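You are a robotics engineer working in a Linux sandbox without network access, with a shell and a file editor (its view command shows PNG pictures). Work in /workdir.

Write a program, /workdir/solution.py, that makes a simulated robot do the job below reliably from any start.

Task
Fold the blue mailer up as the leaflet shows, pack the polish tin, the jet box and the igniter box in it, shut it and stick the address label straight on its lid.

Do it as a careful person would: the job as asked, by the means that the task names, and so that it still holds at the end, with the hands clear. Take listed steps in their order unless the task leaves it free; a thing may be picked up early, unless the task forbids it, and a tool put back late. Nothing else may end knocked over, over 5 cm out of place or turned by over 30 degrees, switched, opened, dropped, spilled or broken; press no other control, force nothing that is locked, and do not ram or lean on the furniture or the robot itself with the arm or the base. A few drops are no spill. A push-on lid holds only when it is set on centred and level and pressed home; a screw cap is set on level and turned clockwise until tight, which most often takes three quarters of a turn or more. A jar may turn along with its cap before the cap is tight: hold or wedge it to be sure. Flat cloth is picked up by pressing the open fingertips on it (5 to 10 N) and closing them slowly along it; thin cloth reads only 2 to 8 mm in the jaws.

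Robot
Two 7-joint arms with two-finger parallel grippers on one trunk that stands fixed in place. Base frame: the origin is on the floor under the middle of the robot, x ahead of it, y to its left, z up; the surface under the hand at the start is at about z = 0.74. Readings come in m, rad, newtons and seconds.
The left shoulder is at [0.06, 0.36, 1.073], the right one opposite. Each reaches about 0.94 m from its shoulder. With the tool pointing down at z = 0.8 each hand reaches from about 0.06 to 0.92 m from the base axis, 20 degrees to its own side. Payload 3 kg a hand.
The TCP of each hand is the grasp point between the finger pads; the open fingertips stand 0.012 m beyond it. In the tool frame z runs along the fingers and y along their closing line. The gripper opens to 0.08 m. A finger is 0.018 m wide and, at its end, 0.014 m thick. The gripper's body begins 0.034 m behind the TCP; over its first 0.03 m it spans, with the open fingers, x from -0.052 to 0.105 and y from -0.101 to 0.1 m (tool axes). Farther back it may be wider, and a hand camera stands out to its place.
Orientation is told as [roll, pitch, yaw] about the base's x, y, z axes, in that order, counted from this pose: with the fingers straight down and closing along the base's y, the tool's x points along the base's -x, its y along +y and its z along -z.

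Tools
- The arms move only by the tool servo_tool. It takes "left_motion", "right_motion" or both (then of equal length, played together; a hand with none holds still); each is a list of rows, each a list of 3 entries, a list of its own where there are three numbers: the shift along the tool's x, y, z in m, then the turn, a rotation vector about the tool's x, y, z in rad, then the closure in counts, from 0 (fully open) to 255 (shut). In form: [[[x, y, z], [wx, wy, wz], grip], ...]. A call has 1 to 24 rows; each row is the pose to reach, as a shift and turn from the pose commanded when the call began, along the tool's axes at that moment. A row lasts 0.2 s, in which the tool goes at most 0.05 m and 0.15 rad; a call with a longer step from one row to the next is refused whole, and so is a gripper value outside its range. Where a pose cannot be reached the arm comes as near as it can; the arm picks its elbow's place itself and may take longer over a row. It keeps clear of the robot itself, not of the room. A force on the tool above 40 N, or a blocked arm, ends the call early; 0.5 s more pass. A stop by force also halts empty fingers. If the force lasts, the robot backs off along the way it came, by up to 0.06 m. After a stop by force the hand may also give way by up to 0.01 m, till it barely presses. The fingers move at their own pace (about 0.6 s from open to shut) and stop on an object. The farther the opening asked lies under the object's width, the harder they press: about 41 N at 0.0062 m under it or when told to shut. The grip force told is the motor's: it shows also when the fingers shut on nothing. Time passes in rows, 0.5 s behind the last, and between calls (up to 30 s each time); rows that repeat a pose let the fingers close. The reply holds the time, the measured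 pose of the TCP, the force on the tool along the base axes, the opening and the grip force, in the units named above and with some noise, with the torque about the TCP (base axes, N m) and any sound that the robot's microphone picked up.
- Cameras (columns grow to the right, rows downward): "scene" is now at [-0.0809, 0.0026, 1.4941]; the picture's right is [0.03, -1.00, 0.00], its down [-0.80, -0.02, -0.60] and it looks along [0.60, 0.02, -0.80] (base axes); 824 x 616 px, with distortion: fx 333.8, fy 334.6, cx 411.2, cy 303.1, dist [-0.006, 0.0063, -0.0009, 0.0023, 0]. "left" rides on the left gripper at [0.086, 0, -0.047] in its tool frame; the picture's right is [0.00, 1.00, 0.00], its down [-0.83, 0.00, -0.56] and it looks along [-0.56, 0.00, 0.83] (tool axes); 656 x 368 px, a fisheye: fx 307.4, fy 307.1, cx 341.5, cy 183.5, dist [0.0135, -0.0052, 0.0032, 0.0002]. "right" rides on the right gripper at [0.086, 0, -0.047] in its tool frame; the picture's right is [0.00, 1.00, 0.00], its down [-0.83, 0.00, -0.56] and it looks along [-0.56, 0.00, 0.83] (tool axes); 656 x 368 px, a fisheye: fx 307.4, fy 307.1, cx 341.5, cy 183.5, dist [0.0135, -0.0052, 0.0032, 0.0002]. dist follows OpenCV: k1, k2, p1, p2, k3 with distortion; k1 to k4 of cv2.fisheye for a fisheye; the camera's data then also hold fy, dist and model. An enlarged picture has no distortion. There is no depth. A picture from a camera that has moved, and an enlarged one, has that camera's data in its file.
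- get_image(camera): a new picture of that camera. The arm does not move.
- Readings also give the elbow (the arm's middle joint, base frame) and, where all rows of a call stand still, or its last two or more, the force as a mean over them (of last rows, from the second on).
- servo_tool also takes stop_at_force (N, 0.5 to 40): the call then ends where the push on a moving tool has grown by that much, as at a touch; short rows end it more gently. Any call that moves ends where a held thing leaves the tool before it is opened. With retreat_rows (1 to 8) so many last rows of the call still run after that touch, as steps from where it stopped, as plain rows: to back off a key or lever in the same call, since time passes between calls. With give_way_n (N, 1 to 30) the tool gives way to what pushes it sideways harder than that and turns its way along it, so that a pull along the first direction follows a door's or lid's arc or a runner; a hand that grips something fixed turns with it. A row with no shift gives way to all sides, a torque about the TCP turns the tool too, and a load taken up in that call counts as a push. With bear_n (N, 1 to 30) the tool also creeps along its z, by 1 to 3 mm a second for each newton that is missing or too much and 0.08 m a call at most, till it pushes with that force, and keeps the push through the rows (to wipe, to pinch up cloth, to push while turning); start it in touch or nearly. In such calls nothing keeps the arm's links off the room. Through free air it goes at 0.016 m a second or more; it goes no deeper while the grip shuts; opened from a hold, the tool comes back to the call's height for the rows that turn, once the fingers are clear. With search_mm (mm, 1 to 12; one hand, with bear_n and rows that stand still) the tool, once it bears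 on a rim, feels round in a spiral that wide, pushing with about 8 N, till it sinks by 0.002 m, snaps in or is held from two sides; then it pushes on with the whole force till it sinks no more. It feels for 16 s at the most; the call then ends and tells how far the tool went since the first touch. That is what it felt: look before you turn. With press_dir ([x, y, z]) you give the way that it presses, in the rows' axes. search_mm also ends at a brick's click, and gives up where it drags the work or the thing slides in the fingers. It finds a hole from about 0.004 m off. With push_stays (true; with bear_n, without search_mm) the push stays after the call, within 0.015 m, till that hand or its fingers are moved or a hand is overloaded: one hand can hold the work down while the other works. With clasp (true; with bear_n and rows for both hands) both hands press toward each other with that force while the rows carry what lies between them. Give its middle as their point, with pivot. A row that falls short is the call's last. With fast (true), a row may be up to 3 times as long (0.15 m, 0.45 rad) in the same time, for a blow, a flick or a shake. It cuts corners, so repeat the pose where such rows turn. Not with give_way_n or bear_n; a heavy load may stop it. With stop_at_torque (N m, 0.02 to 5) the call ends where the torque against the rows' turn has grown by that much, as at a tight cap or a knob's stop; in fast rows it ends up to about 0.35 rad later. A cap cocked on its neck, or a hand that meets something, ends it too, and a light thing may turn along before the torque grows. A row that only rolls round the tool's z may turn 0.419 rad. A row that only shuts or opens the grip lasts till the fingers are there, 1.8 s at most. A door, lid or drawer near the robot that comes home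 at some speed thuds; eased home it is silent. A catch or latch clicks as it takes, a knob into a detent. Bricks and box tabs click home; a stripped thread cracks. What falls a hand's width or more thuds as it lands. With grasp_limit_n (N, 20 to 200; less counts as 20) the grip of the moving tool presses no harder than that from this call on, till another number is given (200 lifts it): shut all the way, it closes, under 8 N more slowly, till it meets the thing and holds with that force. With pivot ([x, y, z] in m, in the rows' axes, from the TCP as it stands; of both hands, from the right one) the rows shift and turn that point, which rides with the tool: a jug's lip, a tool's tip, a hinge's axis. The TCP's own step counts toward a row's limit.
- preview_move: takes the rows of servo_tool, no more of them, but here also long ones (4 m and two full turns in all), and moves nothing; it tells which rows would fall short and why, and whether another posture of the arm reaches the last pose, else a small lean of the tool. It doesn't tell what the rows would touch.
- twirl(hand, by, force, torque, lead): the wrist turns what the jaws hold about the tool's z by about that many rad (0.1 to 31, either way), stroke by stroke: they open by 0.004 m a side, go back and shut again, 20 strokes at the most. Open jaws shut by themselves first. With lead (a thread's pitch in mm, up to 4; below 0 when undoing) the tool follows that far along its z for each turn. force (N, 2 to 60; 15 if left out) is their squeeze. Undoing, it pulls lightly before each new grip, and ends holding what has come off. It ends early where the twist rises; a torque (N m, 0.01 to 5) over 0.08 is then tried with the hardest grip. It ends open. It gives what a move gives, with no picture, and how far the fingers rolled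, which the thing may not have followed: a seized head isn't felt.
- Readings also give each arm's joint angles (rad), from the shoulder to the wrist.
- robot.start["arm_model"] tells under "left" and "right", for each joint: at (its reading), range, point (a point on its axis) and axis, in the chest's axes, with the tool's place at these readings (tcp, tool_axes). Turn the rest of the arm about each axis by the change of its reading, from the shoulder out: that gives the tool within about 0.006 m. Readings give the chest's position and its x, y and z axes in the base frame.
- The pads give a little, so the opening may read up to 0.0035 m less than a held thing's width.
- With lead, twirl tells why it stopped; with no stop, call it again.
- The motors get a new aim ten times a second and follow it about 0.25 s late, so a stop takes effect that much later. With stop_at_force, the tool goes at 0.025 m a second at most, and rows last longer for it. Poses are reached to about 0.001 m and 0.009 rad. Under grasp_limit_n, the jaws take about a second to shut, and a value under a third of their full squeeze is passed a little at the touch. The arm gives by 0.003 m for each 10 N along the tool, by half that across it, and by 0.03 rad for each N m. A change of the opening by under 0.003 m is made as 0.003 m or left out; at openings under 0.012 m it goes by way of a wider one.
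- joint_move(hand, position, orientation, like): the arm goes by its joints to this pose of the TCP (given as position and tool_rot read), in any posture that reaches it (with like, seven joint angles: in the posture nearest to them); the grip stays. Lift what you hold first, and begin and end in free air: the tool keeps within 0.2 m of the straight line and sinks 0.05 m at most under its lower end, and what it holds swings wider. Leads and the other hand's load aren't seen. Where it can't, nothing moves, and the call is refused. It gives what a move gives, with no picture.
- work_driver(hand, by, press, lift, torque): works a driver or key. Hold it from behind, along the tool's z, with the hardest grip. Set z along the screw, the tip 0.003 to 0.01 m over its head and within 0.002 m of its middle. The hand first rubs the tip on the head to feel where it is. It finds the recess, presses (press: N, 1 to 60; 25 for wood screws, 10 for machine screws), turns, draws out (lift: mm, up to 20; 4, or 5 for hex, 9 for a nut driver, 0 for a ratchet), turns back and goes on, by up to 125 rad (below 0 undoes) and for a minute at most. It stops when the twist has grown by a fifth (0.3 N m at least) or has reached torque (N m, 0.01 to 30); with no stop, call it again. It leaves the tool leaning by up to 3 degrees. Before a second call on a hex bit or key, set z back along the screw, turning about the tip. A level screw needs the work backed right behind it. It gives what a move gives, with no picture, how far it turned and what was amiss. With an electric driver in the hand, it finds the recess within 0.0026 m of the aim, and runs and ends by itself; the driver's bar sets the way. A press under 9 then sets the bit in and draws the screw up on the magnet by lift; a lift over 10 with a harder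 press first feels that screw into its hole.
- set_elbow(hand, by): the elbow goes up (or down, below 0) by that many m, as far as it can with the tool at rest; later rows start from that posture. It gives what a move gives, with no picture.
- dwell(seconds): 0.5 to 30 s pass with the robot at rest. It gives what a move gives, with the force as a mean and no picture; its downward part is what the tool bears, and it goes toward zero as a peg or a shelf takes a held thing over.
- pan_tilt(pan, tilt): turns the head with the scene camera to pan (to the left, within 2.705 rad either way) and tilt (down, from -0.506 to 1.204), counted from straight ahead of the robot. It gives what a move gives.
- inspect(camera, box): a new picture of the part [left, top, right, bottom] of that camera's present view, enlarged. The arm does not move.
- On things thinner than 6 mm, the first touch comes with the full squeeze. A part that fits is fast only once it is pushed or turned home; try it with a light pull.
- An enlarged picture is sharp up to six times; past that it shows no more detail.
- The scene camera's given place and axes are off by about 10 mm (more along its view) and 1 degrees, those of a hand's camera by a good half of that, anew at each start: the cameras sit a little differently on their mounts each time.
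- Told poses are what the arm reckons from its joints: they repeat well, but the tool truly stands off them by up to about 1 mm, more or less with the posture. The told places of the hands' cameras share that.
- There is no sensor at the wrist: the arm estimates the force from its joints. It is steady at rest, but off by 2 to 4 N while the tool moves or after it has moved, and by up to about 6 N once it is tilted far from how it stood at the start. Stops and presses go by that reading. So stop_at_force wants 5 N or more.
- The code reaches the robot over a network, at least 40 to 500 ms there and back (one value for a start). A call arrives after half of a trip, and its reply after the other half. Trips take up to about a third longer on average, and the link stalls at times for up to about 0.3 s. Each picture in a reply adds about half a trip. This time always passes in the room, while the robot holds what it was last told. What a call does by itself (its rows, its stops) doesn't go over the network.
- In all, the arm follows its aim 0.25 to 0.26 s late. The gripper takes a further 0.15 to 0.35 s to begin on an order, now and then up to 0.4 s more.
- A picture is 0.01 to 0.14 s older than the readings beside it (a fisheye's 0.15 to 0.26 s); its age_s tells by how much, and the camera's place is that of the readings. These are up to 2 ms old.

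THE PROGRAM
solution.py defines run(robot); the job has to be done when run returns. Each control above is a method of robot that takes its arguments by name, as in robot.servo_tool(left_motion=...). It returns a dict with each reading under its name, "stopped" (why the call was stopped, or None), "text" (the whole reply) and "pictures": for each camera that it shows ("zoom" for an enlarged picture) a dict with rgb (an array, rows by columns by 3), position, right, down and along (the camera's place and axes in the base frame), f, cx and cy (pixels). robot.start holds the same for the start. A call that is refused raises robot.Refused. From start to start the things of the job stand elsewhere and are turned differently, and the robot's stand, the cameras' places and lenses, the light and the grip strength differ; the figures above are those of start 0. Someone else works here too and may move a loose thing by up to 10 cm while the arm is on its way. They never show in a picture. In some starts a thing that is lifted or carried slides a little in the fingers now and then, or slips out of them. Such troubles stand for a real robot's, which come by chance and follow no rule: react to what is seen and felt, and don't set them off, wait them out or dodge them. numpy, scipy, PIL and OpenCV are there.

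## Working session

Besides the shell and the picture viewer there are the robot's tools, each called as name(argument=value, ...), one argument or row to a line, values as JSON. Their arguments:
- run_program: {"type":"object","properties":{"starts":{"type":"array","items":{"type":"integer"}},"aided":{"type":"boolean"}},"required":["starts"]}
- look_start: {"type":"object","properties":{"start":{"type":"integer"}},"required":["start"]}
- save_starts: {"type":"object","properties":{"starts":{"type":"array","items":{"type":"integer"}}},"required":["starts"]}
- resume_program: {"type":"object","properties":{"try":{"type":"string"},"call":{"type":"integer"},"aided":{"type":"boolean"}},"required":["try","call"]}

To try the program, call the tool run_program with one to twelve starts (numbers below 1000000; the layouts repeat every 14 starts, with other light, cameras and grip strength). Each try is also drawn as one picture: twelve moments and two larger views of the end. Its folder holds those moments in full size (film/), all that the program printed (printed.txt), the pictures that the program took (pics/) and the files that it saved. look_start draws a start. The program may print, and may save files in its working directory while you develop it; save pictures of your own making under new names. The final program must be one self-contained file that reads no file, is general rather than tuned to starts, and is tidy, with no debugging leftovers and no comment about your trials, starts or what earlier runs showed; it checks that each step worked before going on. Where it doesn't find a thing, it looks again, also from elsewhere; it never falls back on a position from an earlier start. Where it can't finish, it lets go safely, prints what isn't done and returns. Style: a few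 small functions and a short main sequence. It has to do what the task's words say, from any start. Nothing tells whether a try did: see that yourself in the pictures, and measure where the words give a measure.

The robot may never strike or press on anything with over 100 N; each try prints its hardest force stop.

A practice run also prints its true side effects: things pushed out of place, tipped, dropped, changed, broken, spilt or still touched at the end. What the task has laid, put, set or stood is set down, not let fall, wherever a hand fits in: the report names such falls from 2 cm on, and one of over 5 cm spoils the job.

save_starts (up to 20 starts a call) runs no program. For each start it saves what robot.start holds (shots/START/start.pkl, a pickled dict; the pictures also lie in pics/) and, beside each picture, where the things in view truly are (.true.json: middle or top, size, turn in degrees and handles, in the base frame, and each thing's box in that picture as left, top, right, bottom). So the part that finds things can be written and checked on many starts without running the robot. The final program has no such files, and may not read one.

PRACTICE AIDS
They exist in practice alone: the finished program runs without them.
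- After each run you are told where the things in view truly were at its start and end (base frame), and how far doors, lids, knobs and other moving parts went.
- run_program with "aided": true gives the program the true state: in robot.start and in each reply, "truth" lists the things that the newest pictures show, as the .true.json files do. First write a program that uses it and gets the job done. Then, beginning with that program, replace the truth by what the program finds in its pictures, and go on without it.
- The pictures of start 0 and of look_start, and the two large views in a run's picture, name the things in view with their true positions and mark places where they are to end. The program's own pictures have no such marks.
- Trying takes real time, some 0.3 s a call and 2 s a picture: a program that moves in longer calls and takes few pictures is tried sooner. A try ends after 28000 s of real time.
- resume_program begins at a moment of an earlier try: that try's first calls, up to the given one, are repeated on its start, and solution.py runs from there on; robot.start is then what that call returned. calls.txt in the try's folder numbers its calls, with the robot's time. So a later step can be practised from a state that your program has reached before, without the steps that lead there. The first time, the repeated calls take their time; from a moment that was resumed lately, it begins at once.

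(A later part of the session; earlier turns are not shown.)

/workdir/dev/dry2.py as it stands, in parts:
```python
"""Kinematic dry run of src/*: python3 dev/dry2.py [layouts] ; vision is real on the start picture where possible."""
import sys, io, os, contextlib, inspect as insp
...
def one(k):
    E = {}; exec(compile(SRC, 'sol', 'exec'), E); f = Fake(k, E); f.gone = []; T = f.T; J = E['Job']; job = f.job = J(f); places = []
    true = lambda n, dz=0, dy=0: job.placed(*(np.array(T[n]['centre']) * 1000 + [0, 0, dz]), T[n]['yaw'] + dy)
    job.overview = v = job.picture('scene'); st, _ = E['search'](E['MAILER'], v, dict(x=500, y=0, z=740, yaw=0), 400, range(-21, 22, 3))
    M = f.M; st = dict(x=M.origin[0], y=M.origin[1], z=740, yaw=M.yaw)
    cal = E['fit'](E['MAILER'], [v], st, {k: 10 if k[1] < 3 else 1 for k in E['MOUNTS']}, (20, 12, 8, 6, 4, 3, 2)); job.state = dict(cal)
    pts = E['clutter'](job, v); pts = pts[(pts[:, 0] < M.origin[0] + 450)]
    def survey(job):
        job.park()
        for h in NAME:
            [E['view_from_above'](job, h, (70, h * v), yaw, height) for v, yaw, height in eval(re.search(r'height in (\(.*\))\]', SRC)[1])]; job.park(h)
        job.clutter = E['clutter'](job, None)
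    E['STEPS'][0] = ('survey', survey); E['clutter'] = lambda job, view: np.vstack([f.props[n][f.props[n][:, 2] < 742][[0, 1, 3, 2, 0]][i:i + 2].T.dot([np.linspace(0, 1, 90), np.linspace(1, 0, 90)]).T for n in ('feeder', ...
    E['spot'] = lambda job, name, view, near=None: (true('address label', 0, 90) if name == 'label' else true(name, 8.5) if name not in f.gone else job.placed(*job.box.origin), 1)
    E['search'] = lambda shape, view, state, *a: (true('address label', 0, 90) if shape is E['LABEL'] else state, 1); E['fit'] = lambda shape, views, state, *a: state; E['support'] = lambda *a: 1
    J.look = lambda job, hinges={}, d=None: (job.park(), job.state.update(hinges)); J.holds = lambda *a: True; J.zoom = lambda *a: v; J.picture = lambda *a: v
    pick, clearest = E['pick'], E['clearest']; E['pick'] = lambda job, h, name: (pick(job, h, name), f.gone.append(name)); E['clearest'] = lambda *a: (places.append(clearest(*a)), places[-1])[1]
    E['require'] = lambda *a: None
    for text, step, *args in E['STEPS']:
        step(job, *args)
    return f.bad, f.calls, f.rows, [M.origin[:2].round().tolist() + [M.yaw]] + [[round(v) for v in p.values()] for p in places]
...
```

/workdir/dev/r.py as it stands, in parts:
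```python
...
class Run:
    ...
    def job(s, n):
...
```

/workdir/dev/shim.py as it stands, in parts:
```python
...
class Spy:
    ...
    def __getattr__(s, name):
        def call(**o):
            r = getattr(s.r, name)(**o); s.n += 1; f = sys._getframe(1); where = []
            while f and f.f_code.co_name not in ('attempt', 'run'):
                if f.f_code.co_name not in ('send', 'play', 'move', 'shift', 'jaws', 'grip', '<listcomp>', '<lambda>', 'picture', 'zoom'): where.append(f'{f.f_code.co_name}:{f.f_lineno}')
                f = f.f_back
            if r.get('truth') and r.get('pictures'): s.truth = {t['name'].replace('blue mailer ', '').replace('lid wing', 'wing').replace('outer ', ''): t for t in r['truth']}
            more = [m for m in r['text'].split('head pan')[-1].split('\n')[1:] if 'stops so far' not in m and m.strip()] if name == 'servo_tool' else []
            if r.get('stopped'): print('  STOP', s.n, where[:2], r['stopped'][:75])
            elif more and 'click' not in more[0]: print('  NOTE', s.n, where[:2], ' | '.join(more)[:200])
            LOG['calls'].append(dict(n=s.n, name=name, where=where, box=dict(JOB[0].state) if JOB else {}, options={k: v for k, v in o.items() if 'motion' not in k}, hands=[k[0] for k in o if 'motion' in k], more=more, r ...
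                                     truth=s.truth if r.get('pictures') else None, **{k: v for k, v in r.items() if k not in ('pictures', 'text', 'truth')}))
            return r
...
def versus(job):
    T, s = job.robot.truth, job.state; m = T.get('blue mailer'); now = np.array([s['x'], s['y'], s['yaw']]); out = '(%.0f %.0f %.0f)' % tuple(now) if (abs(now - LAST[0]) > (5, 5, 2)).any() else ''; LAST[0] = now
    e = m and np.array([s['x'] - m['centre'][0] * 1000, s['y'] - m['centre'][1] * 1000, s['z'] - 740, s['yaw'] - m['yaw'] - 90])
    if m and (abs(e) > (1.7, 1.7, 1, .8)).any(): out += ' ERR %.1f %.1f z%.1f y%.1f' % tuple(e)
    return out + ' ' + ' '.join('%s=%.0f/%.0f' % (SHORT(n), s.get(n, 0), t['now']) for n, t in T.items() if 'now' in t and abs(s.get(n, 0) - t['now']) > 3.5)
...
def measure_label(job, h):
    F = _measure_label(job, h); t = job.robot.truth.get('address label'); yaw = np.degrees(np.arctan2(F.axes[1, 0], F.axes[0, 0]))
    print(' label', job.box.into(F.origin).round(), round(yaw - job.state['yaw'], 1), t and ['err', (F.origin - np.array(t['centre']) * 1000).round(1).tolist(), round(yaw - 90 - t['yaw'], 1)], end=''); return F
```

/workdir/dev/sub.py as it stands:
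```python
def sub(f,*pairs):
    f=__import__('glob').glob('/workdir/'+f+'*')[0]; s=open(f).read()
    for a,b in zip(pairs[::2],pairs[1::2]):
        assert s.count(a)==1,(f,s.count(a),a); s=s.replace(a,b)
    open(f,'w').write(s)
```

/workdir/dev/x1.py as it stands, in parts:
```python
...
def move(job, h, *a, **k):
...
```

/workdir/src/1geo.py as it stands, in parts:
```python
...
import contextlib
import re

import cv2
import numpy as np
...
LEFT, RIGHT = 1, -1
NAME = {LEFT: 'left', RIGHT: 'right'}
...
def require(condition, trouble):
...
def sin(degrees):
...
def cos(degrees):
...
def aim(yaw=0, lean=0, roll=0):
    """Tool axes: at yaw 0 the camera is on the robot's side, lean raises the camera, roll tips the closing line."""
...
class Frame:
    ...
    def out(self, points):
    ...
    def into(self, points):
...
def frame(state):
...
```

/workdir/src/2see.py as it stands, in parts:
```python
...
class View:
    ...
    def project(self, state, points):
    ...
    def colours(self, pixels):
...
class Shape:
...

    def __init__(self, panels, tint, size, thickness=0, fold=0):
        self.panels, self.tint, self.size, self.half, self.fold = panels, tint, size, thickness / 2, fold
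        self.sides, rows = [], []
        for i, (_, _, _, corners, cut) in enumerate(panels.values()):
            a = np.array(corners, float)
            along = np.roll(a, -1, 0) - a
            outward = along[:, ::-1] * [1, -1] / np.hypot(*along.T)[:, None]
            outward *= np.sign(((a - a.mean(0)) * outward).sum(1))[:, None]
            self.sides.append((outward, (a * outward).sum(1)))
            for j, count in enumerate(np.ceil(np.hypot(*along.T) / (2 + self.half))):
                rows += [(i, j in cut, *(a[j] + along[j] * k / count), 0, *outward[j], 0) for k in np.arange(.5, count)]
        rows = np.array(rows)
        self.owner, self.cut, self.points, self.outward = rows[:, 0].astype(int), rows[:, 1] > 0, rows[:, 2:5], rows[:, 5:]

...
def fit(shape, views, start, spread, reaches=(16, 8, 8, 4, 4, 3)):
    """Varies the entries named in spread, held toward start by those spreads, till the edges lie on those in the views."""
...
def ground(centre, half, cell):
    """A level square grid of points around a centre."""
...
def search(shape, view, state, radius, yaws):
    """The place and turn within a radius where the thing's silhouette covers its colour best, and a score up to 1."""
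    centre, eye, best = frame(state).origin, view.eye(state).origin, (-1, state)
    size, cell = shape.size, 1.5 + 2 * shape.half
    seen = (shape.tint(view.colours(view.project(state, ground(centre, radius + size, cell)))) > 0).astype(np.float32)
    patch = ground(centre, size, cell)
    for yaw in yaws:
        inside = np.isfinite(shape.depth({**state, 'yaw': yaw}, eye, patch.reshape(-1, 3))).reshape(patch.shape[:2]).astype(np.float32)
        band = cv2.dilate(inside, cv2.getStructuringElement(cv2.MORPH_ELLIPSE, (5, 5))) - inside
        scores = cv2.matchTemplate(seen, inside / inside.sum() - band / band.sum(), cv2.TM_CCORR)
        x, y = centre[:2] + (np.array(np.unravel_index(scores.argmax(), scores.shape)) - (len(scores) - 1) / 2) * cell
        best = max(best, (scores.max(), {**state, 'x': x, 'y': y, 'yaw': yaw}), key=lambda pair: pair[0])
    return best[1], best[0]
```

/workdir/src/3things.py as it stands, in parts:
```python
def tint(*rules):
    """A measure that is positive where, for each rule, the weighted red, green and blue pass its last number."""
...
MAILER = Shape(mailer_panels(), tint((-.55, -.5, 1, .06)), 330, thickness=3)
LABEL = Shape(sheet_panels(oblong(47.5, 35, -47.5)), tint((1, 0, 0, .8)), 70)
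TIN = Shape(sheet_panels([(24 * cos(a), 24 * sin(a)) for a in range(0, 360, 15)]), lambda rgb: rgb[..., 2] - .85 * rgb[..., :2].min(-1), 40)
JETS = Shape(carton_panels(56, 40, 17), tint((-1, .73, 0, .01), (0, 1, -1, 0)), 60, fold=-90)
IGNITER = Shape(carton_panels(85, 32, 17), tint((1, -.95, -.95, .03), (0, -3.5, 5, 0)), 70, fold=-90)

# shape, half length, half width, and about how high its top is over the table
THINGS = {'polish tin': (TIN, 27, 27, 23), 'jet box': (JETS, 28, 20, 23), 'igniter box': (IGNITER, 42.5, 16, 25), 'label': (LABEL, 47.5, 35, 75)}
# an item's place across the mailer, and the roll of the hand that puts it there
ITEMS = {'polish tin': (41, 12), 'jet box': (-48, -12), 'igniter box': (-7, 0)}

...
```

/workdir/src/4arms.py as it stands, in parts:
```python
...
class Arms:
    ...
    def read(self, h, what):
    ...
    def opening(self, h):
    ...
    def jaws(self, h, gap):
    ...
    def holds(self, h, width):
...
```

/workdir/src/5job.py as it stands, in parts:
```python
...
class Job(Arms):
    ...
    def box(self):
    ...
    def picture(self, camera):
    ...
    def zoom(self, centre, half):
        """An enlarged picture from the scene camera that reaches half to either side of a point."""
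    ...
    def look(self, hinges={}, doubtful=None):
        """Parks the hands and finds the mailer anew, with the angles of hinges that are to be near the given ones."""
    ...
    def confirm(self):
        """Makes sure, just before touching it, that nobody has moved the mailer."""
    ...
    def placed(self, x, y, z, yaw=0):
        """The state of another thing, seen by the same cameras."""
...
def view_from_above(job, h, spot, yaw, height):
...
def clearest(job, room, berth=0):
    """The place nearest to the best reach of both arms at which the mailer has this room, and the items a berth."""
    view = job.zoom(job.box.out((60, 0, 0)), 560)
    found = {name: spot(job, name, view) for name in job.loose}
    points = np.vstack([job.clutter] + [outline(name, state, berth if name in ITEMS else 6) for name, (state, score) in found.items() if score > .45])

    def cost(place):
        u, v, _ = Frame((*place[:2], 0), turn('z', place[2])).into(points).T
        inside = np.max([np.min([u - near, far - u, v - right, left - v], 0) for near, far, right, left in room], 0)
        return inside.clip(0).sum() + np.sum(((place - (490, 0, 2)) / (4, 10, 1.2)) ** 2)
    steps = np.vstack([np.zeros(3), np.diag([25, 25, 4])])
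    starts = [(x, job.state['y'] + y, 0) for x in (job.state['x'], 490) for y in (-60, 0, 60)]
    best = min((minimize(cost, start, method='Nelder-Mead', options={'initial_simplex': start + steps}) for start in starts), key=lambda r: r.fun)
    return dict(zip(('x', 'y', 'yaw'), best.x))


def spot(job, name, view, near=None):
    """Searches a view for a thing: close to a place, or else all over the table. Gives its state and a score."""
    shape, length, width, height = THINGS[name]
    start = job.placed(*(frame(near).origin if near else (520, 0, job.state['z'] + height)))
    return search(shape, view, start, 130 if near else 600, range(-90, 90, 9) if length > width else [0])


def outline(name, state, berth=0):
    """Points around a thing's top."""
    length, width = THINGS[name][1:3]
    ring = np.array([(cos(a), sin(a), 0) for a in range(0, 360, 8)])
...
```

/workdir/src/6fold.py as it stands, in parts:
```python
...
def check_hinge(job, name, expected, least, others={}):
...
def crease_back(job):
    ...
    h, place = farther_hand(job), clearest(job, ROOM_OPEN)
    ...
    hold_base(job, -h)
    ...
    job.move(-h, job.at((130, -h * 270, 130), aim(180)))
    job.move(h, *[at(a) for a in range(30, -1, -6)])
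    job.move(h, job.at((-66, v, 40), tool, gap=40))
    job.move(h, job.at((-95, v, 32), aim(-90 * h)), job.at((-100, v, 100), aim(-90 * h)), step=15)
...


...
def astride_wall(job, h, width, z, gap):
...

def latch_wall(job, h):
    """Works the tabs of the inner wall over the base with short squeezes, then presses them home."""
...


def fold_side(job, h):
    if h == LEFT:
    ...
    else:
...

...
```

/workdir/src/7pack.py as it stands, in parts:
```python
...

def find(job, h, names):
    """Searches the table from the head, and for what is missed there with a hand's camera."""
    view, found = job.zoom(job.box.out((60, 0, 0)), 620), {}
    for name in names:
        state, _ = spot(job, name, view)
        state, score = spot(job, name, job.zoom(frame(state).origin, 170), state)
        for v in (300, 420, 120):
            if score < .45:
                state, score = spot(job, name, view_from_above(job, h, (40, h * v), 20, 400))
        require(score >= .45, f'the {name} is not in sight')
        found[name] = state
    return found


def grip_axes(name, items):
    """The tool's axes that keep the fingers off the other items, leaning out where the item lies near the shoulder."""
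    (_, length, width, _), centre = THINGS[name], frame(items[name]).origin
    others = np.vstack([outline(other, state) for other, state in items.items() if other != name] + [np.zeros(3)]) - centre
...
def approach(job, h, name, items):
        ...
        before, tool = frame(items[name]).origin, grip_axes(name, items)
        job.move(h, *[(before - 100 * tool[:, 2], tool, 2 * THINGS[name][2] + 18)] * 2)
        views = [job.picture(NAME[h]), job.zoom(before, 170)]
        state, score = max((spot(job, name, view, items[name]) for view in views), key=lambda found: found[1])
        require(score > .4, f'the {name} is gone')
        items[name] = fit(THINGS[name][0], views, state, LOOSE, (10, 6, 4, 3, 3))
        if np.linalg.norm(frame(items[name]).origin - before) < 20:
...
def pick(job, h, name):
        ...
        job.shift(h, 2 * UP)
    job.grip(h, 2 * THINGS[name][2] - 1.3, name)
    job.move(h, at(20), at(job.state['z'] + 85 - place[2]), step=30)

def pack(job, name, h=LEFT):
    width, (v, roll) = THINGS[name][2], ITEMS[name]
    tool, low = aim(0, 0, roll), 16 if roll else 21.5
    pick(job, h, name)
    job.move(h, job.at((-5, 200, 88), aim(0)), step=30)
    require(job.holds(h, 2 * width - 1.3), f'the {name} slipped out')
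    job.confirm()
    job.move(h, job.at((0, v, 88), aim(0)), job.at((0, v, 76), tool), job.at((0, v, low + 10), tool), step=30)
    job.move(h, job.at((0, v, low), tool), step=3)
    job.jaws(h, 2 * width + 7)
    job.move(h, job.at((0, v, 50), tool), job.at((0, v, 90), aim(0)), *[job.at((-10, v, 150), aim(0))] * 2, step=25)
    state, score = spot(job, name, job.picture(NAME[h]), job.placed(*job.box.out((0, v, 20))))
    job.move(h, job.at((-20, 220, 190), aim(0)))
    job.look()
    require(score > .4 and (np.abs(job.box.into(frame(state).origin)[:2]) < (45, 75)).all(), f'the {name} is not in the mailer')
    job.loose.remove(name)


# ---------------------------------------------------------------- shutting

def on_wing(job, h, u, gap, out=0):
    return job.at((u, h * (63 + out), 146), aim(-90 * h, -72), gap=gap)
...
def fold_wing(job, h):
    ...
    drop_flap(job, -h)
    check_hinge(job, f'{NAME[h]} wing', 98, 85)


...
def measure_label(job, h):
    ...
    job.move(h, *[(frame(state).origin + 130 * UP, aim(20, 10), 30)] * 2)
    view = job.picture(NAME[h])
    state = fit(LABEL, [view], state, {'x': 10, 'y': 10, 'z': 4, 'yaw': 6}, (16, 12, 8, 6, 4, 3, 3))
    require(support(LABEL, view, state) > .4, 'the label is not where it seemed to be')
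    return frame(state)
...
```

View /workdir/a.png

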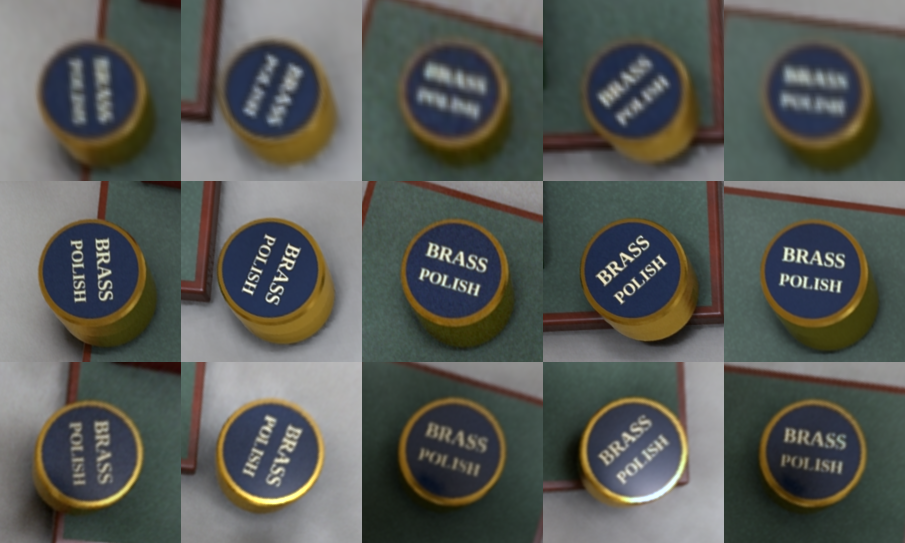

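```bash
cd /workdir; python3 - <<'E'
exec(open('dev/sub.py').read())
sub('src/2','def __init__(self, panels, tint, size, thickness=0, fold=0):\n        self.panels, self.tint, self.size, self.half, self.fold = panels, tint, size, thickness / 2, fold',
'def __init__(self, panels, tint, size, thickness=0, fold=0, band=5):\n        self.panels, self.tint, self.size, self.half, self.fold, self.band = panels, tint, size, thickness / 2, fold, band',
'(5, 5))) - inside','(shape.band,) * 2)) - inside')
sub('src/3',"tint((1, 0, 0, .8)), 70)","tint((1, 0, 0, 1)), 75, band=11)",
"60, fold=-90)","60, fold=-90, band=9)",
"""# shape, half length, half width, and about how high its top is over the table
THINGS = {'polish tin': (TIN, 27, 27, 23), 'jet box': (JETS, 28, 20, 23), 'igniter box': (IGNITER, 42.5, 16, 25), 'label': (LABEL, 47.5, 35, 75)}
""","""# half length, half width, about how high the top is over the table, and the least score of a true sighting
Thing = namedtuple('Thing', 'shape length width height score')
THINGS = {'polish tin': Thing(TIN, 27, 27, 23, .56), 'jet box': Thing(JETS, 28, 20, 23, .35),
          'igniter box': Thing(IGNITER, 42.5, 16, 25, .3), 'label': Thing(LABEL, 47.5, 35, 75, .66)}
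""",
"ITEMS = {'polish tin': (41, 12), 'jet box': (-48, -12), 'igniter box': (-7, 0)}","ITEMS = {'polish tin': (39, 12), 'jet box': (-45, -12), 'igniter box': (-6, 0)}")
sub('src/1','import re\n','import re\nfrom collections import namedtuple\n')
s=open('src/5job.py').read(); a=s.index('def spot('); b=s.index('def outline(')
s=s[:a]+'''def spot(job, name, view, near=None):
    """Searches a view for a thing: close to a place, or else on the side of the hand that takes it. Gives its state, or None."""
    thing = THINGS[name]
    start = frame(near).origin if near else (660, 230 if name in ITEMS else -230, job.state['z'] + thing.height)
    state, score = search(thing.shape, view, job.placed(*start), 130 if near else 400, range(-90, 90, 9) if thing.length > thing.width else [0])
    return state if score > thing.score else None


'''+s[b:]
open('src/5job.py','w').write(s)
sub('src/5',"for name, (state, score) in found.items() if score > .45])","for name, state in found.items() if state])")
s=open('src/7pack.py').read(); a=s.index('def find('); b=s.index('def grip_axes(')
s=s[:a]+'''def find(job, h, names):
    """Searches the table from the head, and for what is missed there with a hand's camera."""
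    view, found = job.zoom(job.box.out((60, 0, 0)), 620), {}
    for name in names:
        state = spot(job, name, view)
        state = state and spot(job, name, job.zoom(frame(state).origin, 170), state)
        for v in (300, 420, 120):
            state = state or spot(job, name, view_from_above(job, h, (40, h * v), 20, 400))
        require(state, f'the {name} is not in sight')
        found[name] = state
    return found


'''+s[b:]
open('src/7pack.py','w').write(s)
sub('src/7',"(_, length, width, _), centre = THINGS[name], frame(items[name]).origin","(length, width), centre = THINGS[name][1:3], frame(items[name]).origin",
"2 * THINGS[name][2] + 18","2 * THINGS[name].width + 18",
"""        state, score = max((spot(job, name, view, items[name]) for view in views), key=lambda found: found[1])
        require(score > .4, f'the {name} is gone')
        items[name] = fit(THINGS[name][0], views""","""        state = spot(job, name, views[0], items[name]) or spot(job, name, views[1], items[name])
        require(state, f'the {name} is gone')
        items[name] = fit(THINGS[name].shape, views""",
"2 * THINGS[name][2] - 1.3","2 * THINGS[name].width - 1.3",
"width, (v, roll) = THINGS[name][2], ITEMS[name]","width, (v, roll) = THINGS[name].width, ITEMS[name]",
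"state, score = spot(job, name, job.picture(NAME[h]), job.placed","state = spot(job, name, job.picture(NAME[h]), job.placed",
"require(score > .4 and (np.abs","require(state and (np.abs",
"""    check_hinge(job, f'{NAME[h]} wing', 98, 85)
""","""    job.state[f'{NAME[h]} wing'] = 97
    job.look()
""",
"""    view = job.picture(NAME[h])
    state = fit(LABEL""","""    view = job.picture(NAME[h])
    view.rgb *= 1.25 / np.nanpercentile(view.colours(view.project(state, ground(frame(state).origin, 30, 3)))[..., 0], 75)
    state = fit(LABEL""")
sub('src/6',"""    job.move(h, *[at(a) for a in range(30, -1, -6)])
""","""    job.move(h, *[at(a) for a in (30, 24, 18, 12, 7, 4, 2.5, 1.5)])
""")
s=open('src/6fold.py').read(); a=s.index('def latch_wall('); b=s.index('def fold_side(')
s=s[:a]+'''def squeeze_wall(job, h, z):
    """Loosens the jaws and shuts them again; tells whether the inner wall now lies against the outer one."""
    width = min(job.opening(h), 20)
    job.move(h, *[astride_wall(job, h, width + 4, z, width + 4)] * 4, *[astride_wall(job, h, max(width - 4, 9), z, 0)] * 6, step=1.2)
    return job.holds(h, 8.7)


def latch_wall(job, h):
    """Works the tabs of the inner wall over the base with short squeezes, then presses them home with the palm."""
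    at = lambda *pose: astride_wall(job, h, *pose)
    job.clicks = 0
    for _ in range(10):
        with contextlib.suppress(Trouble):
            if not job.clicks and squeeze_wall(job, h, 24) and squeeze_wall(job, h, 19.5):
                job.move(h, at(9, 16, 0), *[at(9, 13.5, 13)] * 3, step=.7)
    require(job.clicks, f'the tabs of the {NAME[h]} wall did not click home')
    job.move(h, at(9, 12, 13), step=.7)
    job.move(h, at(9, 22, 13), *[at(36, 24, 40)] * 2, at(36, 100, 40), job.at((-45, h * 200, 150), aim(0)), step=20)


'''+s[b:]
open('src/6fold.py','w').write(s)
sub('dev/dry2',"else job.placed(*job.box.origin), 1)","else job.placed(*job.box.origin))")
E
cat > /tmp/sp.py <<'E'
exec(open('/workdir/dev/r.py').read())
from multiprocessing import Pool
def one(r):
    R=Run(r); out={}
    for n,c in R.C.items():
        if c['name'] not in ('inspect','get_image') or not c['truth'] or not any(w.split(':')[0] in ('find','approach','pack','measure_label') for w in c['where'][:1]): continue
        v=R.view(n); j=R.job(n); kind=c['where'][0].split(':')[0]+('W' if c['name']=='get_image' else 'w' if c['options']['box'][2]-c['options']['box'][0]>380 else 'z')
        for name,T in THINGS.items():
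            t=c['truth'].get('address label' if name=='label' else name)
            if not t or (name=='label')!=any('label' in w for w in c['where']): continue
            p=np.array(t['centre'])*1000+(0,0,8.5*(name!='label')); inside=np.linalg.norm(j.box.into(p)[:2])<90
            if inside!=(kind=='packW'): continue
            q=v.project(j.state,p)
            if not (40<q[0]<v.rgb.shape[1]-40 and 40<q[1]<v.rgb.shape[0]-40): continue
            out.setdefault((name,kind),[]).append(search(T.shape,v,j.placed(p[0],p[1],j.state['z']+T.height-3*inside),20,range(-90,90,9) if T.length>T.width else [0])[1])
    return out
with Pool(2) as P: res=P.map(one,('092_start15','092_start18','092_start22','098_start14','098_start19','097','089'))
for k in sorted({k for r in res for k in r}): print(k,*['%.2f'%x for x in sorted(x for r in res for x in r.get(k,[]))][:9])
E
python3 /tmp/sp.py
```

```text
('igniter box', 'approachW') 0.51 0.51 0.52 0.52 0.53 0.57 0.57 0.58 0.59
('igniter box', 'approachz') 0.10 0.10 0.17 0.29 0.33 0.49 0.50 0.55 0.56
('igniter box', 'findw') 0.52 0.53 0.53 0.53 0.56 0.57 0.59 0.60 0.61
('igniter box', 'findz') 0.60 0.60 0.61 0.61 0.61 0.61 0.69 0.69 0.69
('igniter box', 'packW') 0.54 0.55 0.57 0.58 0.61 0.62
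('jet box', 'approachW') 0.62 0.64 0.67 0.67 0.68 0.68 0.69 0.75 0.76
('jet box', 'approachz') 0.72 0.73 0.74 0.76 0.77 0.78 0.80 0.80 0.80
('jet box', 'findw') 0.74 0.74 0.75 0.75 0.78 0.78 0.78 0.78 0.81
('jet box', 'findz') 0.73 0.74 0.74 0.74 0.75 0.75 0.78 0.78 0.78
('jet box', 'packW') 0.68 0.70 0.73 0.75 0.75 0.75 0.76 0.77 0.77
('label', 'findw') 0.80 0.80 0.80 0.81 0.84 0.84 0.84 0.87
('label', 'findz') 0.79 0.82
('label', 'measure_labelW') 0.65 0.72
('label', 'measure_labelz') 0.72
('polish tin', 'approachW') 0.70 0.71 0.81 0.91 0.93 0.93 0.94
('polish tin', 'approachz') 0.82 0.83 0.84 0.85 0.85 0.87 0.92
('polish tin', 'findw') 0.55 0.59 0.63 0.63 0.67 0.70 0.70
('polish tin', 'findz') 0.82 0.83 0.83 0.84 0.84 0.84 0.85 0.85 0.85
('polish tin', 'packW') 0.39 0.46 0.52 0.52 0.54 0.54 0.55 0.56 0.56
```

```bash
cd /workdir; cat > /tmp/tin.py <<'E'
exec(open('/workdir/dev/r.py').read())
ims=[]
for r in ('092_start15','092_start18','092_start22','098_start14','098_start19'):
    R=Run(r); nw=[n for n,c in R.C.items() if c['name']=='get_image' and c['where'][0].startswith('pack:')][0]; row=[]
    for n in ([m for m in R.pc if m>nw][0],nw):
        v=R.view(n); j=R.job(n); t=R.C[nw]['truth'].get('polish tin'); c=np.array(t['centre'])*1000+(0,0,8.5)
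        st,sc=search(TIN,v,j.placed(*c),8,[0]); F=frame(st)
        col=lambda rs: np.median(v.colours(v.project(st,F.out([[(q*cos(a),q*sin(a),0) for a in range(0,360,10)] for q in rs]))).reshape(-1,3),0)
        print(r[-7:],n,'%.2f'%sc,*[col(q).round(2) for q in ((4,8,12),(17,20),(25,26))], 'z%.0f'%c[2])
        g=F.out(ground((0,0,0),45,.5)); x=np.nan_to_num(v.colours(v.project(st,g)))[::-1,::-1]; row.append((x[...,::-1]*260).clip(0,255).astype(np.uint8))
    row.append(np.repeat((TIN.tint(x)>0)[...,None],3,2).astype(np.uint8)*255)
    ims.append(np.vstack(row))
cv2.imwrite('/workdir/a.png',np.hstack(ims))
E
python3 /tmp/tin.py
```

```text
start15 268 0.61 [0.43 0.53 0.61] [0.22 0.33 0.55] [0.62 0.55 0.42] z760
start15 264 0.71 [0.45 0.5  0.58] [0.24 0.32 0.49] [0.65 0.59 0.45] z760
start18 263 0.62 [0.34 0.38 0.54] [0.2  0.3  0.51] [0.53 0.51 0.37] z760
start18 259 0.75 [0.5  0.54 0.6 ] [0.27 0.34 0.53] [0.69 0.64 0.47] z760
start22 263 0.50 [0.5  0.56 0.59] [0.16 0.27 0.48] [0.42 0.42 0.3 ] z760
start22 260 0.39 [0.2  0.23 0.27] [0.07 0.13 0.24] [0.27 0.27 0.2 ] z760
start14 250 0.56 [0.47 0.56 0.61] [0.19 0.3  0.53] [0.51 0.5  0.35] z760
start14 246 0.61 [0.34 0.36 0.43] [0.16 0.22 0.38] [0.45 0.41 0.31] z760
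start19 240 0.54 [0.5  0.58 0.63] [0.19 0.3  0.52] [0.5  0.48 0.35] z760
start19 236 0.54 [0.27 0.3  0.35] [0.14 0.2  0.31] [0.35 0.35 0.26] z760
```

View /workdir/a.png

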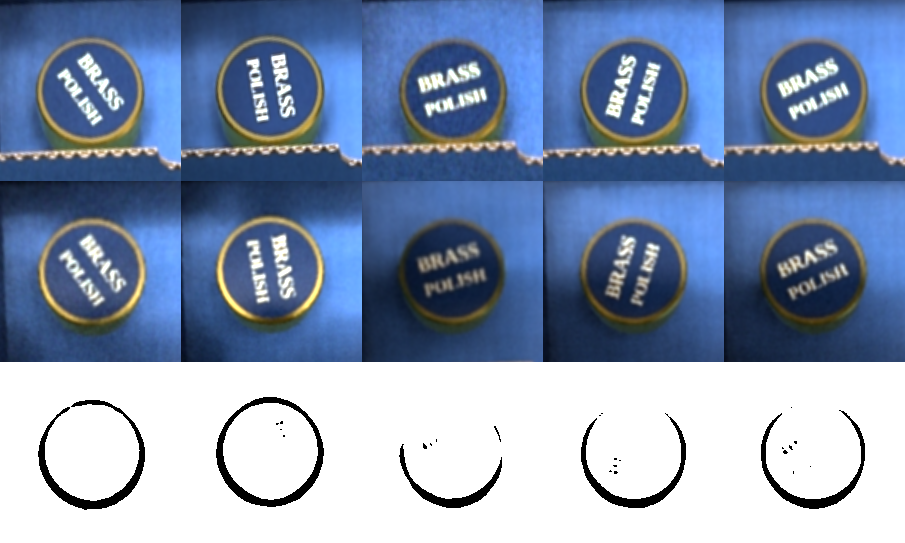

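```bash
cd /workdir; python3 - <<'E'
exec(open('dev/sub.py').read())
s=open('src/7pack.py').read(); a=s.index('def pack('); b=s.index('# ---------------------------------------------------------------- shutting')
s=s[:a]+'''def pack(job, name, h=LEFT):
    thing, (v, roll) = THINGS[name], ITEMS[name]
    tool, low = aim(0, 0, roll), 16 if roll else 21.5
    pick(job, h, name)
    job.move(h, job.at((-5, 200, 88), aim(0)), step=30)
    require(job.holds(h, 2 * thing.width - 1.3), f'the {name} slipped out')
    job.confirm()
    job.move(h, job.at((0, v, 88), aim(0)), job.at((0, v, 76), tool), step=30)
    if job.holds(h, 2 * thing.width - 1.3):
        job.move(h, job.at((0, v, low + 8), tool), step=20)
        job.move(h, job.at((0, v, low), tool), step=1.2)
        job.jaws(h, 2 * thing.width + 7)
    job.move(h, job.at((0, v, 50), tool), job.at((0, v, 90), aim(0)), *[job.at((-10, v, 150), aim(0), gap=80)] * 3, step=25)
    _, score = search(thing.shape, job.picture(NAME[h]), job.placed(*job.box.out((0, 0, 20))), 70, range(-90, 90, 9))
    job.move(h, job.at((-20, 220, 190), aim(0)))
    job.look()
    require(score > .27, f'the {name} is not in the mailer')
    job.loose.remove(name)


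'''+s[b:]
open('src/7pack.py','w').write(s)
sub('src/3','27, 27, 23, .56)','27, 27, 23, .5)','47.5, 35, 75, .66)','47.5, 35, 75, .64)')
E
cat > /tmp/pk.py <<'E'
exec(open('/workdir/dev/r.py').read())
for r in ('092_start15','092_start18','092_start22','098_start14','098_start19'):
    R=Run(r); o=[]
    for n in [n for n,c in R.C.items() if c['name']=='get_image' and c['where'][0].startswith('pack:')]:
        v=R.view(n); j=R.job(n); o.append(' '.join('%.2f'%search(THINGS[k].shape,v,j.placed(*j.box.out((0,0,20))),70,range(-90,90,9))[1] for k in ITEMS))
    print(r,' | '.join(o))
E
python3 /tmp/pk.py; python3 dev/c.py 098_start19 "pack:" 0 | grep -v pick | head -12; python3 dev/dry2.py 1 8 2>&1 | grep -v "joint" | cut -c1-170 | tail -12
```

```text
092_start15 0.74 0.00 0.00 | 0.56 0.73 0.00 | 0.66 0.74 0.53
092_start18 0.80 0.00 0.00 | 0.63 0.74 0.00 | 0.77 0.75 0.53
092_start22 0.43 0.00 0.00 | 0.50 0.70 0.00 | 0.51 0.69 0.50
098_start14 0.60 0.00 0.00 | 0.57 0.69 0.00 | 0.61 0.76 0.52
098_start19 0.59 0.00 0.00 | 0.60 0.72 0.00 | 0.58 0.74 0.54
223 approach:872 L [ 82.1 350.8 112.1] F[0. 1. 0.] o71.6
230 pack:899 L [ -4.1 200.1  88.4] F[1. 2. 3.] o52.0
232 pack:902 L [ 1.4 40.2 27.4] F[0. 1. 1.] o52.0
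233 pack:903 L [ 1.2 40.5 17.3] F[2. 2. 0.] o52.0
234 pack:904 L [ 1.2 40.5 17.4] F[3. 2. 1.] o61.0
235 pack:905 L [ -9.4  40.9 151. ] F[-0.  1. -0.] o61.0
237 pack:907 L [-20.1 219.6 190.2] F[ 3. -0.  1.] o61.0
238 park:407 L [-28.6 390.2 308.4] F[1. 2. 0.] o61.0 R [ -55.8 -388.3  308.2] F[-1.  1.  0.] o40.0
244 approach:872 L [-92.3 374.2 110.3] F[0. 0. 2.] o58.1
251 pack:899 L [ -5.1 199.   87.8] F[ 2. -1. -1.] o39.2
253 pack:902 L [  0.2 -48.8  26.1] F[3. 1. 2.] o39.2
254 pack:903 L [ -0.1 -48.2  16.3] F[2. 1. 5.] o39.2
fold_front_ear:730 r body/RBE 1  in all
fold_side:827>latch_wall:812>squeeze_wall:802 l body/LFE 3  in all
fold_side:827>latch_wall:813 l body/LFE -3  in all
fold_side:827>latch_wall:815 l body/LFE -5  in all
fold_side:827>latch_wall:813 r body/RFE -2  in all
fold_side:827>latch_wall:815 r body/RFE -4  in all
pack:913 l body/RWT 1  in all
pack:913 l body/RIW 3  in all
pack:913 l body/ROW 3  in all
fold_back_ear:694 arms 19 w/w in 8
pack:906>pick:896 l pad+/board 3  in 8
calls, rows (294, 2244)
```

```bash
cd /workdir; python3 - <<'E'
exec(open('dev/sub.py').read())
sub('dev/shim',"if r.get('stopped'): print(","if r.get('stopped') and 'left the tool' not in r['stopped']: print(","r['stopped'][:75])","r['stopped'][11:45])",
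"elif more and 'click' not in more[0]","elif more and not r.get('stopped') and 'click' not in more[0]",
"['err', (F.origin - np.array(t['centre']) * 1000).round(1).tolist(), round(yaw - 90 - t['yaw'], 1)]","'err %s %.1f' % ((F.origin - np.array(t['centre']) * 1000).round(1), yaw - 90 - t['yaw'])",
"(1.7, 1.7, 1, .8)","(2.3, 2.3, 1.2, 1)")
E
./build tries
```

```text
(no output)
```

run_program(
  starts=[21,23,24],
  aided=true,
)

```text
start 21: the program ran to its end; ended at 849 s after 435 calls; force stops 0; side effects: none; picture: runs/099_start21/film.png
truly, at the start (base frame, m): blue mailer middle [0.442, 0.02, 0.741], turned -90.0 degrees; polish tin middle [0.58, 0.407, 0.757], turned -80.0 degrees; blue mailer inside top [0.446, 0.02, 0.743], turned -90.0 degrees; jet box middle [0.391, 0.414, 0.757], turned 53.0 degrees; igniter box middle [0.501, 0.394, 0.757], turned -84.0 degrees; address label middle [0.51, -0.362, 0.815], turned -75.0 degrees; spares board middle [0.509, 0.395, 0.744], turned -80.0 degrees; blue mailer right outer wall middle [0.442, -0.11, 0.741], turned to 0.0 degrees (shut 90.0, open 0.0); blue mailer right front ear middle [0.35, -0.102, 0.741], turned to -0.0 degrees (shut 90.0, open 0.0); blue mailer front wall middle [0.349, 0.02, 0.741], turned to 0.0 degrees (shut 90.0, open 0.0); blue mailer right wall top middle [0.442, -0.145, 0.741], turned to 0.0 degrees (shut 90.0, open 0.0); blue mailer right back ear middle [0.534, -0.102, 0.741], turned to 0.0 degrees (shut 90.0, open 0.0); blue mailer back wall middle [0.535, 0.02, 0.741], turned to -0.0 degrees (shut 90.0, open 0.0); blue mailer right inner wall middle [0.442, -0.179, 0.741], turned to 0.0 degrees (shut 90.0, open 0.0); blue mailer left front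 ear middle [0.35, 0.142, 0.741], turned to -0.0 degrees (shut 90.0, open 0.0); blue mailer left outer wall middle [0.442, 0.15, 0.741], turned to 0.0 degrees (shut 90.0, open 0.0)
truly, at the end (base frame, m): blue mailer middle [0.493, -0.001, 0.741], turned -88.0 degrees; polish tin middle [0.492, 0.042, 0.751], turned -48.0 degrees; blue mailer inside top [0.497, -0.001, 0.743], turned -88.0 degrees; jet box middle [0.491, -0.049, 0.751], turned -178.0 degrees; igniter box middle [0.496, -0.004, 0.751], turned 2.0 degrees; address label middle [0.497, -0.022, 0.804], turned -88.0 degrees; label feeder middle [0.544, -0.353, 0.777], turned -75.0 degrees; spares board middle [0.509, 0.395, 0.744], turned -80.0 degrees; blue mailer right wall top middle [0.496, -0.096, 0.805], turned to 89.3 degrees (shut 90.0, open 0.0); blue mailer left wall top middle [0.489, 0.094, 0.805], turned to 88.1 degrees (shut 90.0, open 0.0); blue mailer right front ear middle [0.462, -0.097, 0.772], turned to 89.5 degrees (shut 90.0, open 0.0); blue mailer right outer wall middle [0.496, -0.099, 0.773], turned to 89.6 degrees (shut 90.0, open 0.0); blue mailer left outer wall middle [0.489, 0.098, 0.773], turned to 89.6 degrees (shut 90.0, open 0.0); blue mailer left front ear middle [0.455, 0.093, 0.772], turned to 89.5 degrees (shut 90.0, open 0.0); blue mailer right inner wall middle [0.496, -0.092, 0.774], turned to 90.0 degrees (shut 90.0, open 0.0); blue mailer left inner wall middle [0.489, 0.091, 0.774], turned to 91.3 degrees (shut 90.0, open 0.0)
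truly, parts that move: blue mailer right outer wall turns from 90 (shut) to 0 (open) degrees: 0 at the start, -0.5 to 90.4 on the way, 89.6 at the end; blue mailer right front ear turns from 90 (shut) to 0 (open) degrees: -0 at the start, -35.8 to 170.8 on the way, 89.5 at the end; blue mailer front wall turns from 90 (shut) to 0 (open) degrees: 0 at the start, 0 to 150.7 on the way, 89.4 at the end; blue mailer right wall top turns from 90 (shut) to 0 (open) degrees: 0 at the start, -0.9 to 99.1 on the way, 89.3 at the end; blue mailer right back ear turns from 90 (shut) to 0 (open) degrees: 0 at the start, -0.3 to 172 on the way, 89.6 at the end; blue mailer back wall turns from 90 (shut) to 0 (open) degrees: -0 at the start, -0 to 91.2 on the way, 90.7 at the end; blue mailer right inner wall turns from 90 (shut) to 0 (open) degrees: 0 at the start, 0 to 105.6 on the way, 90 at the end; blue mailer left front ear turns from 90 (shut) to 0 (open) degrees: -0 at the start, -35.8 to 168.6 on the way, 89.5 at the end

 #0@0 (442 20 0)  #1@19   FW33; #2@38 (492 7 4)  FW51 BW27; #3@64   BW62; #4@78   BW45 RBE94; #5@93   BW45 LBE91;
 #6@108   LFE-14 RFE-15 FW86; #7@122   FW87 LFE92; #8@137   FW85 RFE96; #9@151   BW90; #10@187 (483 40 -3) ;   BW90; #11@223 (492 -2 2) ;
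 #12@236  ; #13@259  ; #14@281Trouble: the igniter box is not in the jaws
  ;Trouble: the igniter box slipped out
  ;  ; #15@342 #16@343  ; #17@360  ;
 #18@388 label [   3. -362.   77.] 13.0 err [-0.4 -0.3  1.4] 0.2  ; label [  1. -20.  67.] -0.3 err [-1.2  0.8  2.7] -0.1The mailer is folded, packed, shut and labelled.

start 23: the program ran to its end; ended at 611 s after 268 calls; force stops 2, the hardest at 40 N; side effects: none; picture: runs/099_start23/film.png
truly, at the start (base frame, m): blue mailer middle [0.528, 0.004, 0.741], turned -93.0 degrees; polish tin middle [0.679, 0.363, 0.757], turned -76.0 degrees; blue mailer inside top [0.532, 0.004, 0.743], turned -93.0 degrees; jet box middle [0.482, 0.276, 0.755], turned -127.0 degrees; igniter box middle [0.601, 0.343, 0.757], turned -80.0 degrees; address label middle [0.58, -0.412, 0.815], turned -75.0 degrees; blue mailer right outer wall middle [0.521, -0.126, 0.741], turned to 0.0 degrees (shut 90.0, open 0.0); blue mailer right wall top middle [0.519, -0.161, 0.741], turned to 0.0 degrees (shut 90.0, open 0.0); blue mailer right back ear middle [0.613, -0.123, 0.741], turned to 0.0 degrees (shut 90.0, open 0.0); blue mailer left inner wall middle [0.538, 0.203, 0.741], turned to 0.0 degrees (shut 90.0, open 0.0); blue mailer right inner wall middle [0.518, -0.195, 0.741], turned to 0.0 degrees (shut 90.0, open 0.0); blue mailer left wall top middle [0.536, 0.168, 0.741], turned to 0.0 degrees (shut 90.0, open 0.0); blue mailer right front ear middle [0.43, -0.114, 0.741], turned to -0.0 degrees (shut 90.0, open 0.0); blue mailer back wall middle [0.621, -0.001, 0.741], turned to -0.0 degrees (shut 90.0, open 0.0); spares board middle [0.609, 0.345, 0.744], turned -76.0 degrees; blue mailer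 left outer wall middle [0.534, 0.134, 0.741], turned to 0.0 degrees (shut 90.0, open 0.0)
truly, at the end (base frame, m): blue mailer middle [0.437, -0.004, 0.741], turned -116.0 degrees; polish tin middle [0.679, 0.363, 0.757], turned -76.0 degrees; blue mailer inside top [0.441, -0.006, 0.743], turned -116.0 degrees; jet box middle [0.482, 0.276, 0.755], turned -127.0 degrees; igniter box middle [0.601, 0.343, 0.757], turned -80.0 degrees; address label middle [0.58, -0.412, 0.815], turned -75.0 degrees; blue mailer right lid wing middle [0.494, -0.155, 0.852], turned to 0.1 degrees (shut 90.0, open 0.0); label feeder middle [0.614, -0.403, 0.777], turned -75.0 degrees; spares board middle [0.609, 0.345, 0.744], turned -76.0 degrees; blue mailer tuck flap middle [0.575, -0.073, 0.931], turned to 0.9 degrees (shut 90.0, open 0.0); blue mailer left wall top middle [0.499, 0.12, 0.793], turned to 51.6 degrees (shut 90.0, open 0.0); blue mailer left inner wall middle [0.486, 0.093, 0.806], turned to 59.8 degrees (shut 90.0, open 0.0); blue mailer right inner wall middle [0.349, -0.182, 0.742], turned to 0.6 degrees (shut 90.0, open 0.0); blue mailer right back ear middle [0.442, -0.112, 0.781], turned to 89.5 degrees (shut 90.0, open 0.0); blue mailer lid middle [0.542, -0.056, 0.851], turned to 3.8 degrees (shut 90.0, open 0.0); blue mailer left front ear middle [0.447, 0.099, 0.774], turned to 87.0 degrees (shut 90.0, open 0.0)
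truly, parts that move: blue mailer right outer wall turns from 90 (shut) to 0 (open) degrees: 0 at the start, 0 to 0.2 on the way, 0.2 at the end; blue mailer right wall top turns from 90 (shut) to 0 (open) degrees: 0 at the start, -1 to 0 on the way, -0.4 at the end; blue mailer right back ear turns from 90 (shut) to 0 (open) degrees: 0 at the start, 0 to 171.6 on the way, 89.5 at the end; blue mailer left inner wall turns from 90 (shut) to 0 (open) degrees: 0 at the start, 0 to 113 on the way, 59.8 at the end; blue mailer right inner wall turns from 90 (shut) to 0 (open) degrees: 0 at the start, 0 to 1.5 on the way, 0.6 at the end; blue mailer left wall top turns from 90 (shut) to 0 (open) degrees: 0 at the start, -0.5 to 93.3 on the way, 51.6 at the end; blue mailer right front ear turns from 90 (shut) to 0 (open) degrees: -0 at the start, -34 to 170 on the way, 89.3 at the end; blue mailer back wall turns from 90 (shut) to 0 (open) degrees: -0 at the start, -0 to 85 on the way, 61.2 at the end

 #0@0 (527 3 -3)  #1@18  STOP 31 ['raise_front:607'] row 3 (left hand): the force on th
Trouble: stopped in row 3 (left hand): the force on the tool passed its limit at 40 N (the readings are from after the stop); the commanded pose is now the measured one
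 (550 3 -1) ;   FW32; #2@60 (496 -1 2)  FW50 BW27; #3@87   BW63; #4@101   BW46 RBE91; #5@116   BW46 LBE91;
 #6@131   LFE-14 RFE-14 FW86; #7@145   FW86 LFE91; #8@161   FW84 RFE91; #9@176Trouble: the tabs of the left wall did not click home
 (510 -3 1) LWT=0/70 LW=0/90;Trouble: the tuck flap is not in the jaws
 (545 -67 14) ERR 108.0 -62.8 z0.0 y40.7 LWT=0/48 LIW=0/63 lid=0/4 LFE=91/87;  STOP 260 ['hold:557', 'hold_side:573'] row 5 (left hand): the force on th
Trouble: stopped in row 5 (left hand): the force on the tool passed its limit at 40 N (the readings are from after the stop); the commanded pose is now the measured one
Not done: fold the left side wall, fold the right side wall, set the mailer clear of the items, pack the polish tin, pack the jet box, pack the igniter box, set the mailer clear of the label feeder, fold the left wing in, shut the lid, stick the label on

start 24: the program ran to its end; ended at 804 s after 437 calls; force stops 0; side effects: none; picture: runs/099_start24/film.png
truly, at the start (base frame, m): blue mailer middle [0.418, 0.077, 0.741], turned -91.0 degrees; polish tin middle [0.56, 0.431, 0.757], turned -85.0 degrees; blue mailer inside top [0.422, 0.077, 0.743], turned -91.0 degrees; jet box middle [0.376, 0.385, 0.757], turned -150.0 degrees; igniter box middle [0.48, 0.424, 0.757], turned -89.0 degrees; address label middle [0.504, -0.324, 0.815], turned -58.0 degrees; spares board middle [0.488, 0.425, 0.744], turned -85.0 degrees; blue mailer left inner wall middle [0.419, 0.276, 0.741], turned to 0.0 degrees (shut 90.0, open 0.0); blue mailer right back ear middle [0.508, -0.046, 0.741], turned to 0.0 degrees (shut 90.0, open 0.0); blue mailer left wall top middle [0.419, 0.242, 0.741], turned to 0.0 degrees (shut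 90.0, open 0.0); blue mailer back wall middle [0.511, 0.076, 0.741], turned to -0.0 degrees (shut 90.0, open 0.0); blue mailer right outer wall middle [0.416, -0.053, 0.741], turned to 0.0 degrees (shut 90.0, open 0.0); blue mailer right wall top middle [0.416, -0.088, 0.741], turned to 0.0 degrees (shut 90.0, open 0.0); blue mailer right lid wing middle [0.602, -0.035, 0.741], turned to 0.0 degrees (shut 90.0, open 0.0); blue mailer lid middle [0.602, 0.075, 0.741], turned to -0.0 degrees (shut 90.0, open 0.0); blue mailer left outer wall middle [0.419, 0.207, 0.741], turned to 0.0 degrees (shut 90.0, open 0.0)
truly, at the end (base frame, m): blue mailer middle [0.495, 0.04, 0.741], turned -87.0 degrees; polish tin middle [0.49, 0.08, 0.751], turned -52.0 degrees; blue mailer inside top [0.499, 0.04, 0.743], turned -87.0 degrees; jet box middle [0.497, -0.009, 0.751], turned -177.0 degrees; igniter box middle [0.493, 0.032, 0.751], turned 3.0 degrees; address label middle [0.502, 0.019, 0.804], turned -88.0 degrees; label feeder middle [0.534, -0.305, 0.777], turned -58.0 degrees; spares board middle [0.488, 0.425, 0.744], turned -85.0 degrees; blue mailer left wall top middle [0.49, 0.135, 0.805], turned to 88.5 degrees (shut 90.0, open 0.0); blue mailer left outer wall middle [0.49, 0.139, 0.773], turned to 89.6 degrees (shut 90.0, open 0.0); blue mailer left front ear middle [0.456, 0.134, 0.772], turned to 89.5 degrees (shut 90.0, open 0.0); blue mailer left inner wall middle [0.491, 0.131, 0.774], turned to 90.8 degrees (shut 90.0, open 0.0); blue mailer left lid wing middle [0.492, 0.124, 0.779], turned to 96.7 degrees (shut 90.0, open 0.0); blue mailer right wall top middle [0.499, -0.055, 0.805], turned to 88.8 degrees (shut 90.0, open 0.0); blue mailer lid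 middle [0.496, 0.04, 0.802], turned to 91.5 degrees (shut 90.0, open 0.0); blue mailer right front ear middle [0.465, -0.056, 0.772], turned to 89.5 degrees (shut 90.0, open 0.0)
truly, parts that move: blue mailer left inner wall turns from 90 (shut) to 0 (open) degrees: 0 at the start, 0 to 108.7 on the way, 90.8 at the end; blue mailer right back ear turns from 90 (shut) to 0 (open) degrees: 0 at the start, 0 to 172 on the way, 89.6 at the end; blue mailer left wall top turns from 90 (shut) to 0 (open) degrees: 0 at the start, -0.6 to 96.4 on the way, 88.5 at the end; blue mailer back wall turns from 90 (shut) to 0 (open) degrees: -0 at the start, -0 to 91.2 on the way, 90.7 at the end; blue mailer right outer wall turns from 90 (shut) to 0 (open) degrees: 0 at the start, -0.4 to 90.2 on the way, 89.6 at the end; blue mailer right wall top turns from 90 (shut) to 0 (open) degrees: 0 at the start, -0.9 to 98.1 on the way, 88.8 at the end; blue mailer right lid wing turns from 90 (shut) to 0 (open) degrees: 0 at the start, 0 to 172 on the way, 103.1 at the end; blue mailer lid turns from 90 (shut) to 0 (open) degrees: -0 at the start, -0.8 to 91.5 on the way, 91.5 at the end

 #0@0 (418 76 -0)  #1@19   FW33; #2@38 (499 72 5)  FW50 BW27; #3@65   BW62; #4@79   BW44 RBE93; #5@94   BW44 LBE90;
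 #6@109 (507 72 3)  LFE-9 RFE-9 FW84; #7@123   FW83 LFE91; #8@139   FW84 RFE91; #9@154   BW89; #10@185 (474 13 -6) ;Trouble: the tabs of the right wall did not click home
  ;   BW91; #11@254 (492 0 2) ;
 #12@267  ; #13@290  ; #14@312  ; #15@333 (493 37 3) ; #16@346  ; #17@363  ;
 #18@390 label [  -7. -363.   77.] 29.7 err [-0.   0.4  2.1] 0.2  ; label [  4. -21.  68.] -1.2 err [-1.2 -0.4  4.3] -0.6The mailer is folded, packed, shut and labelled.
```

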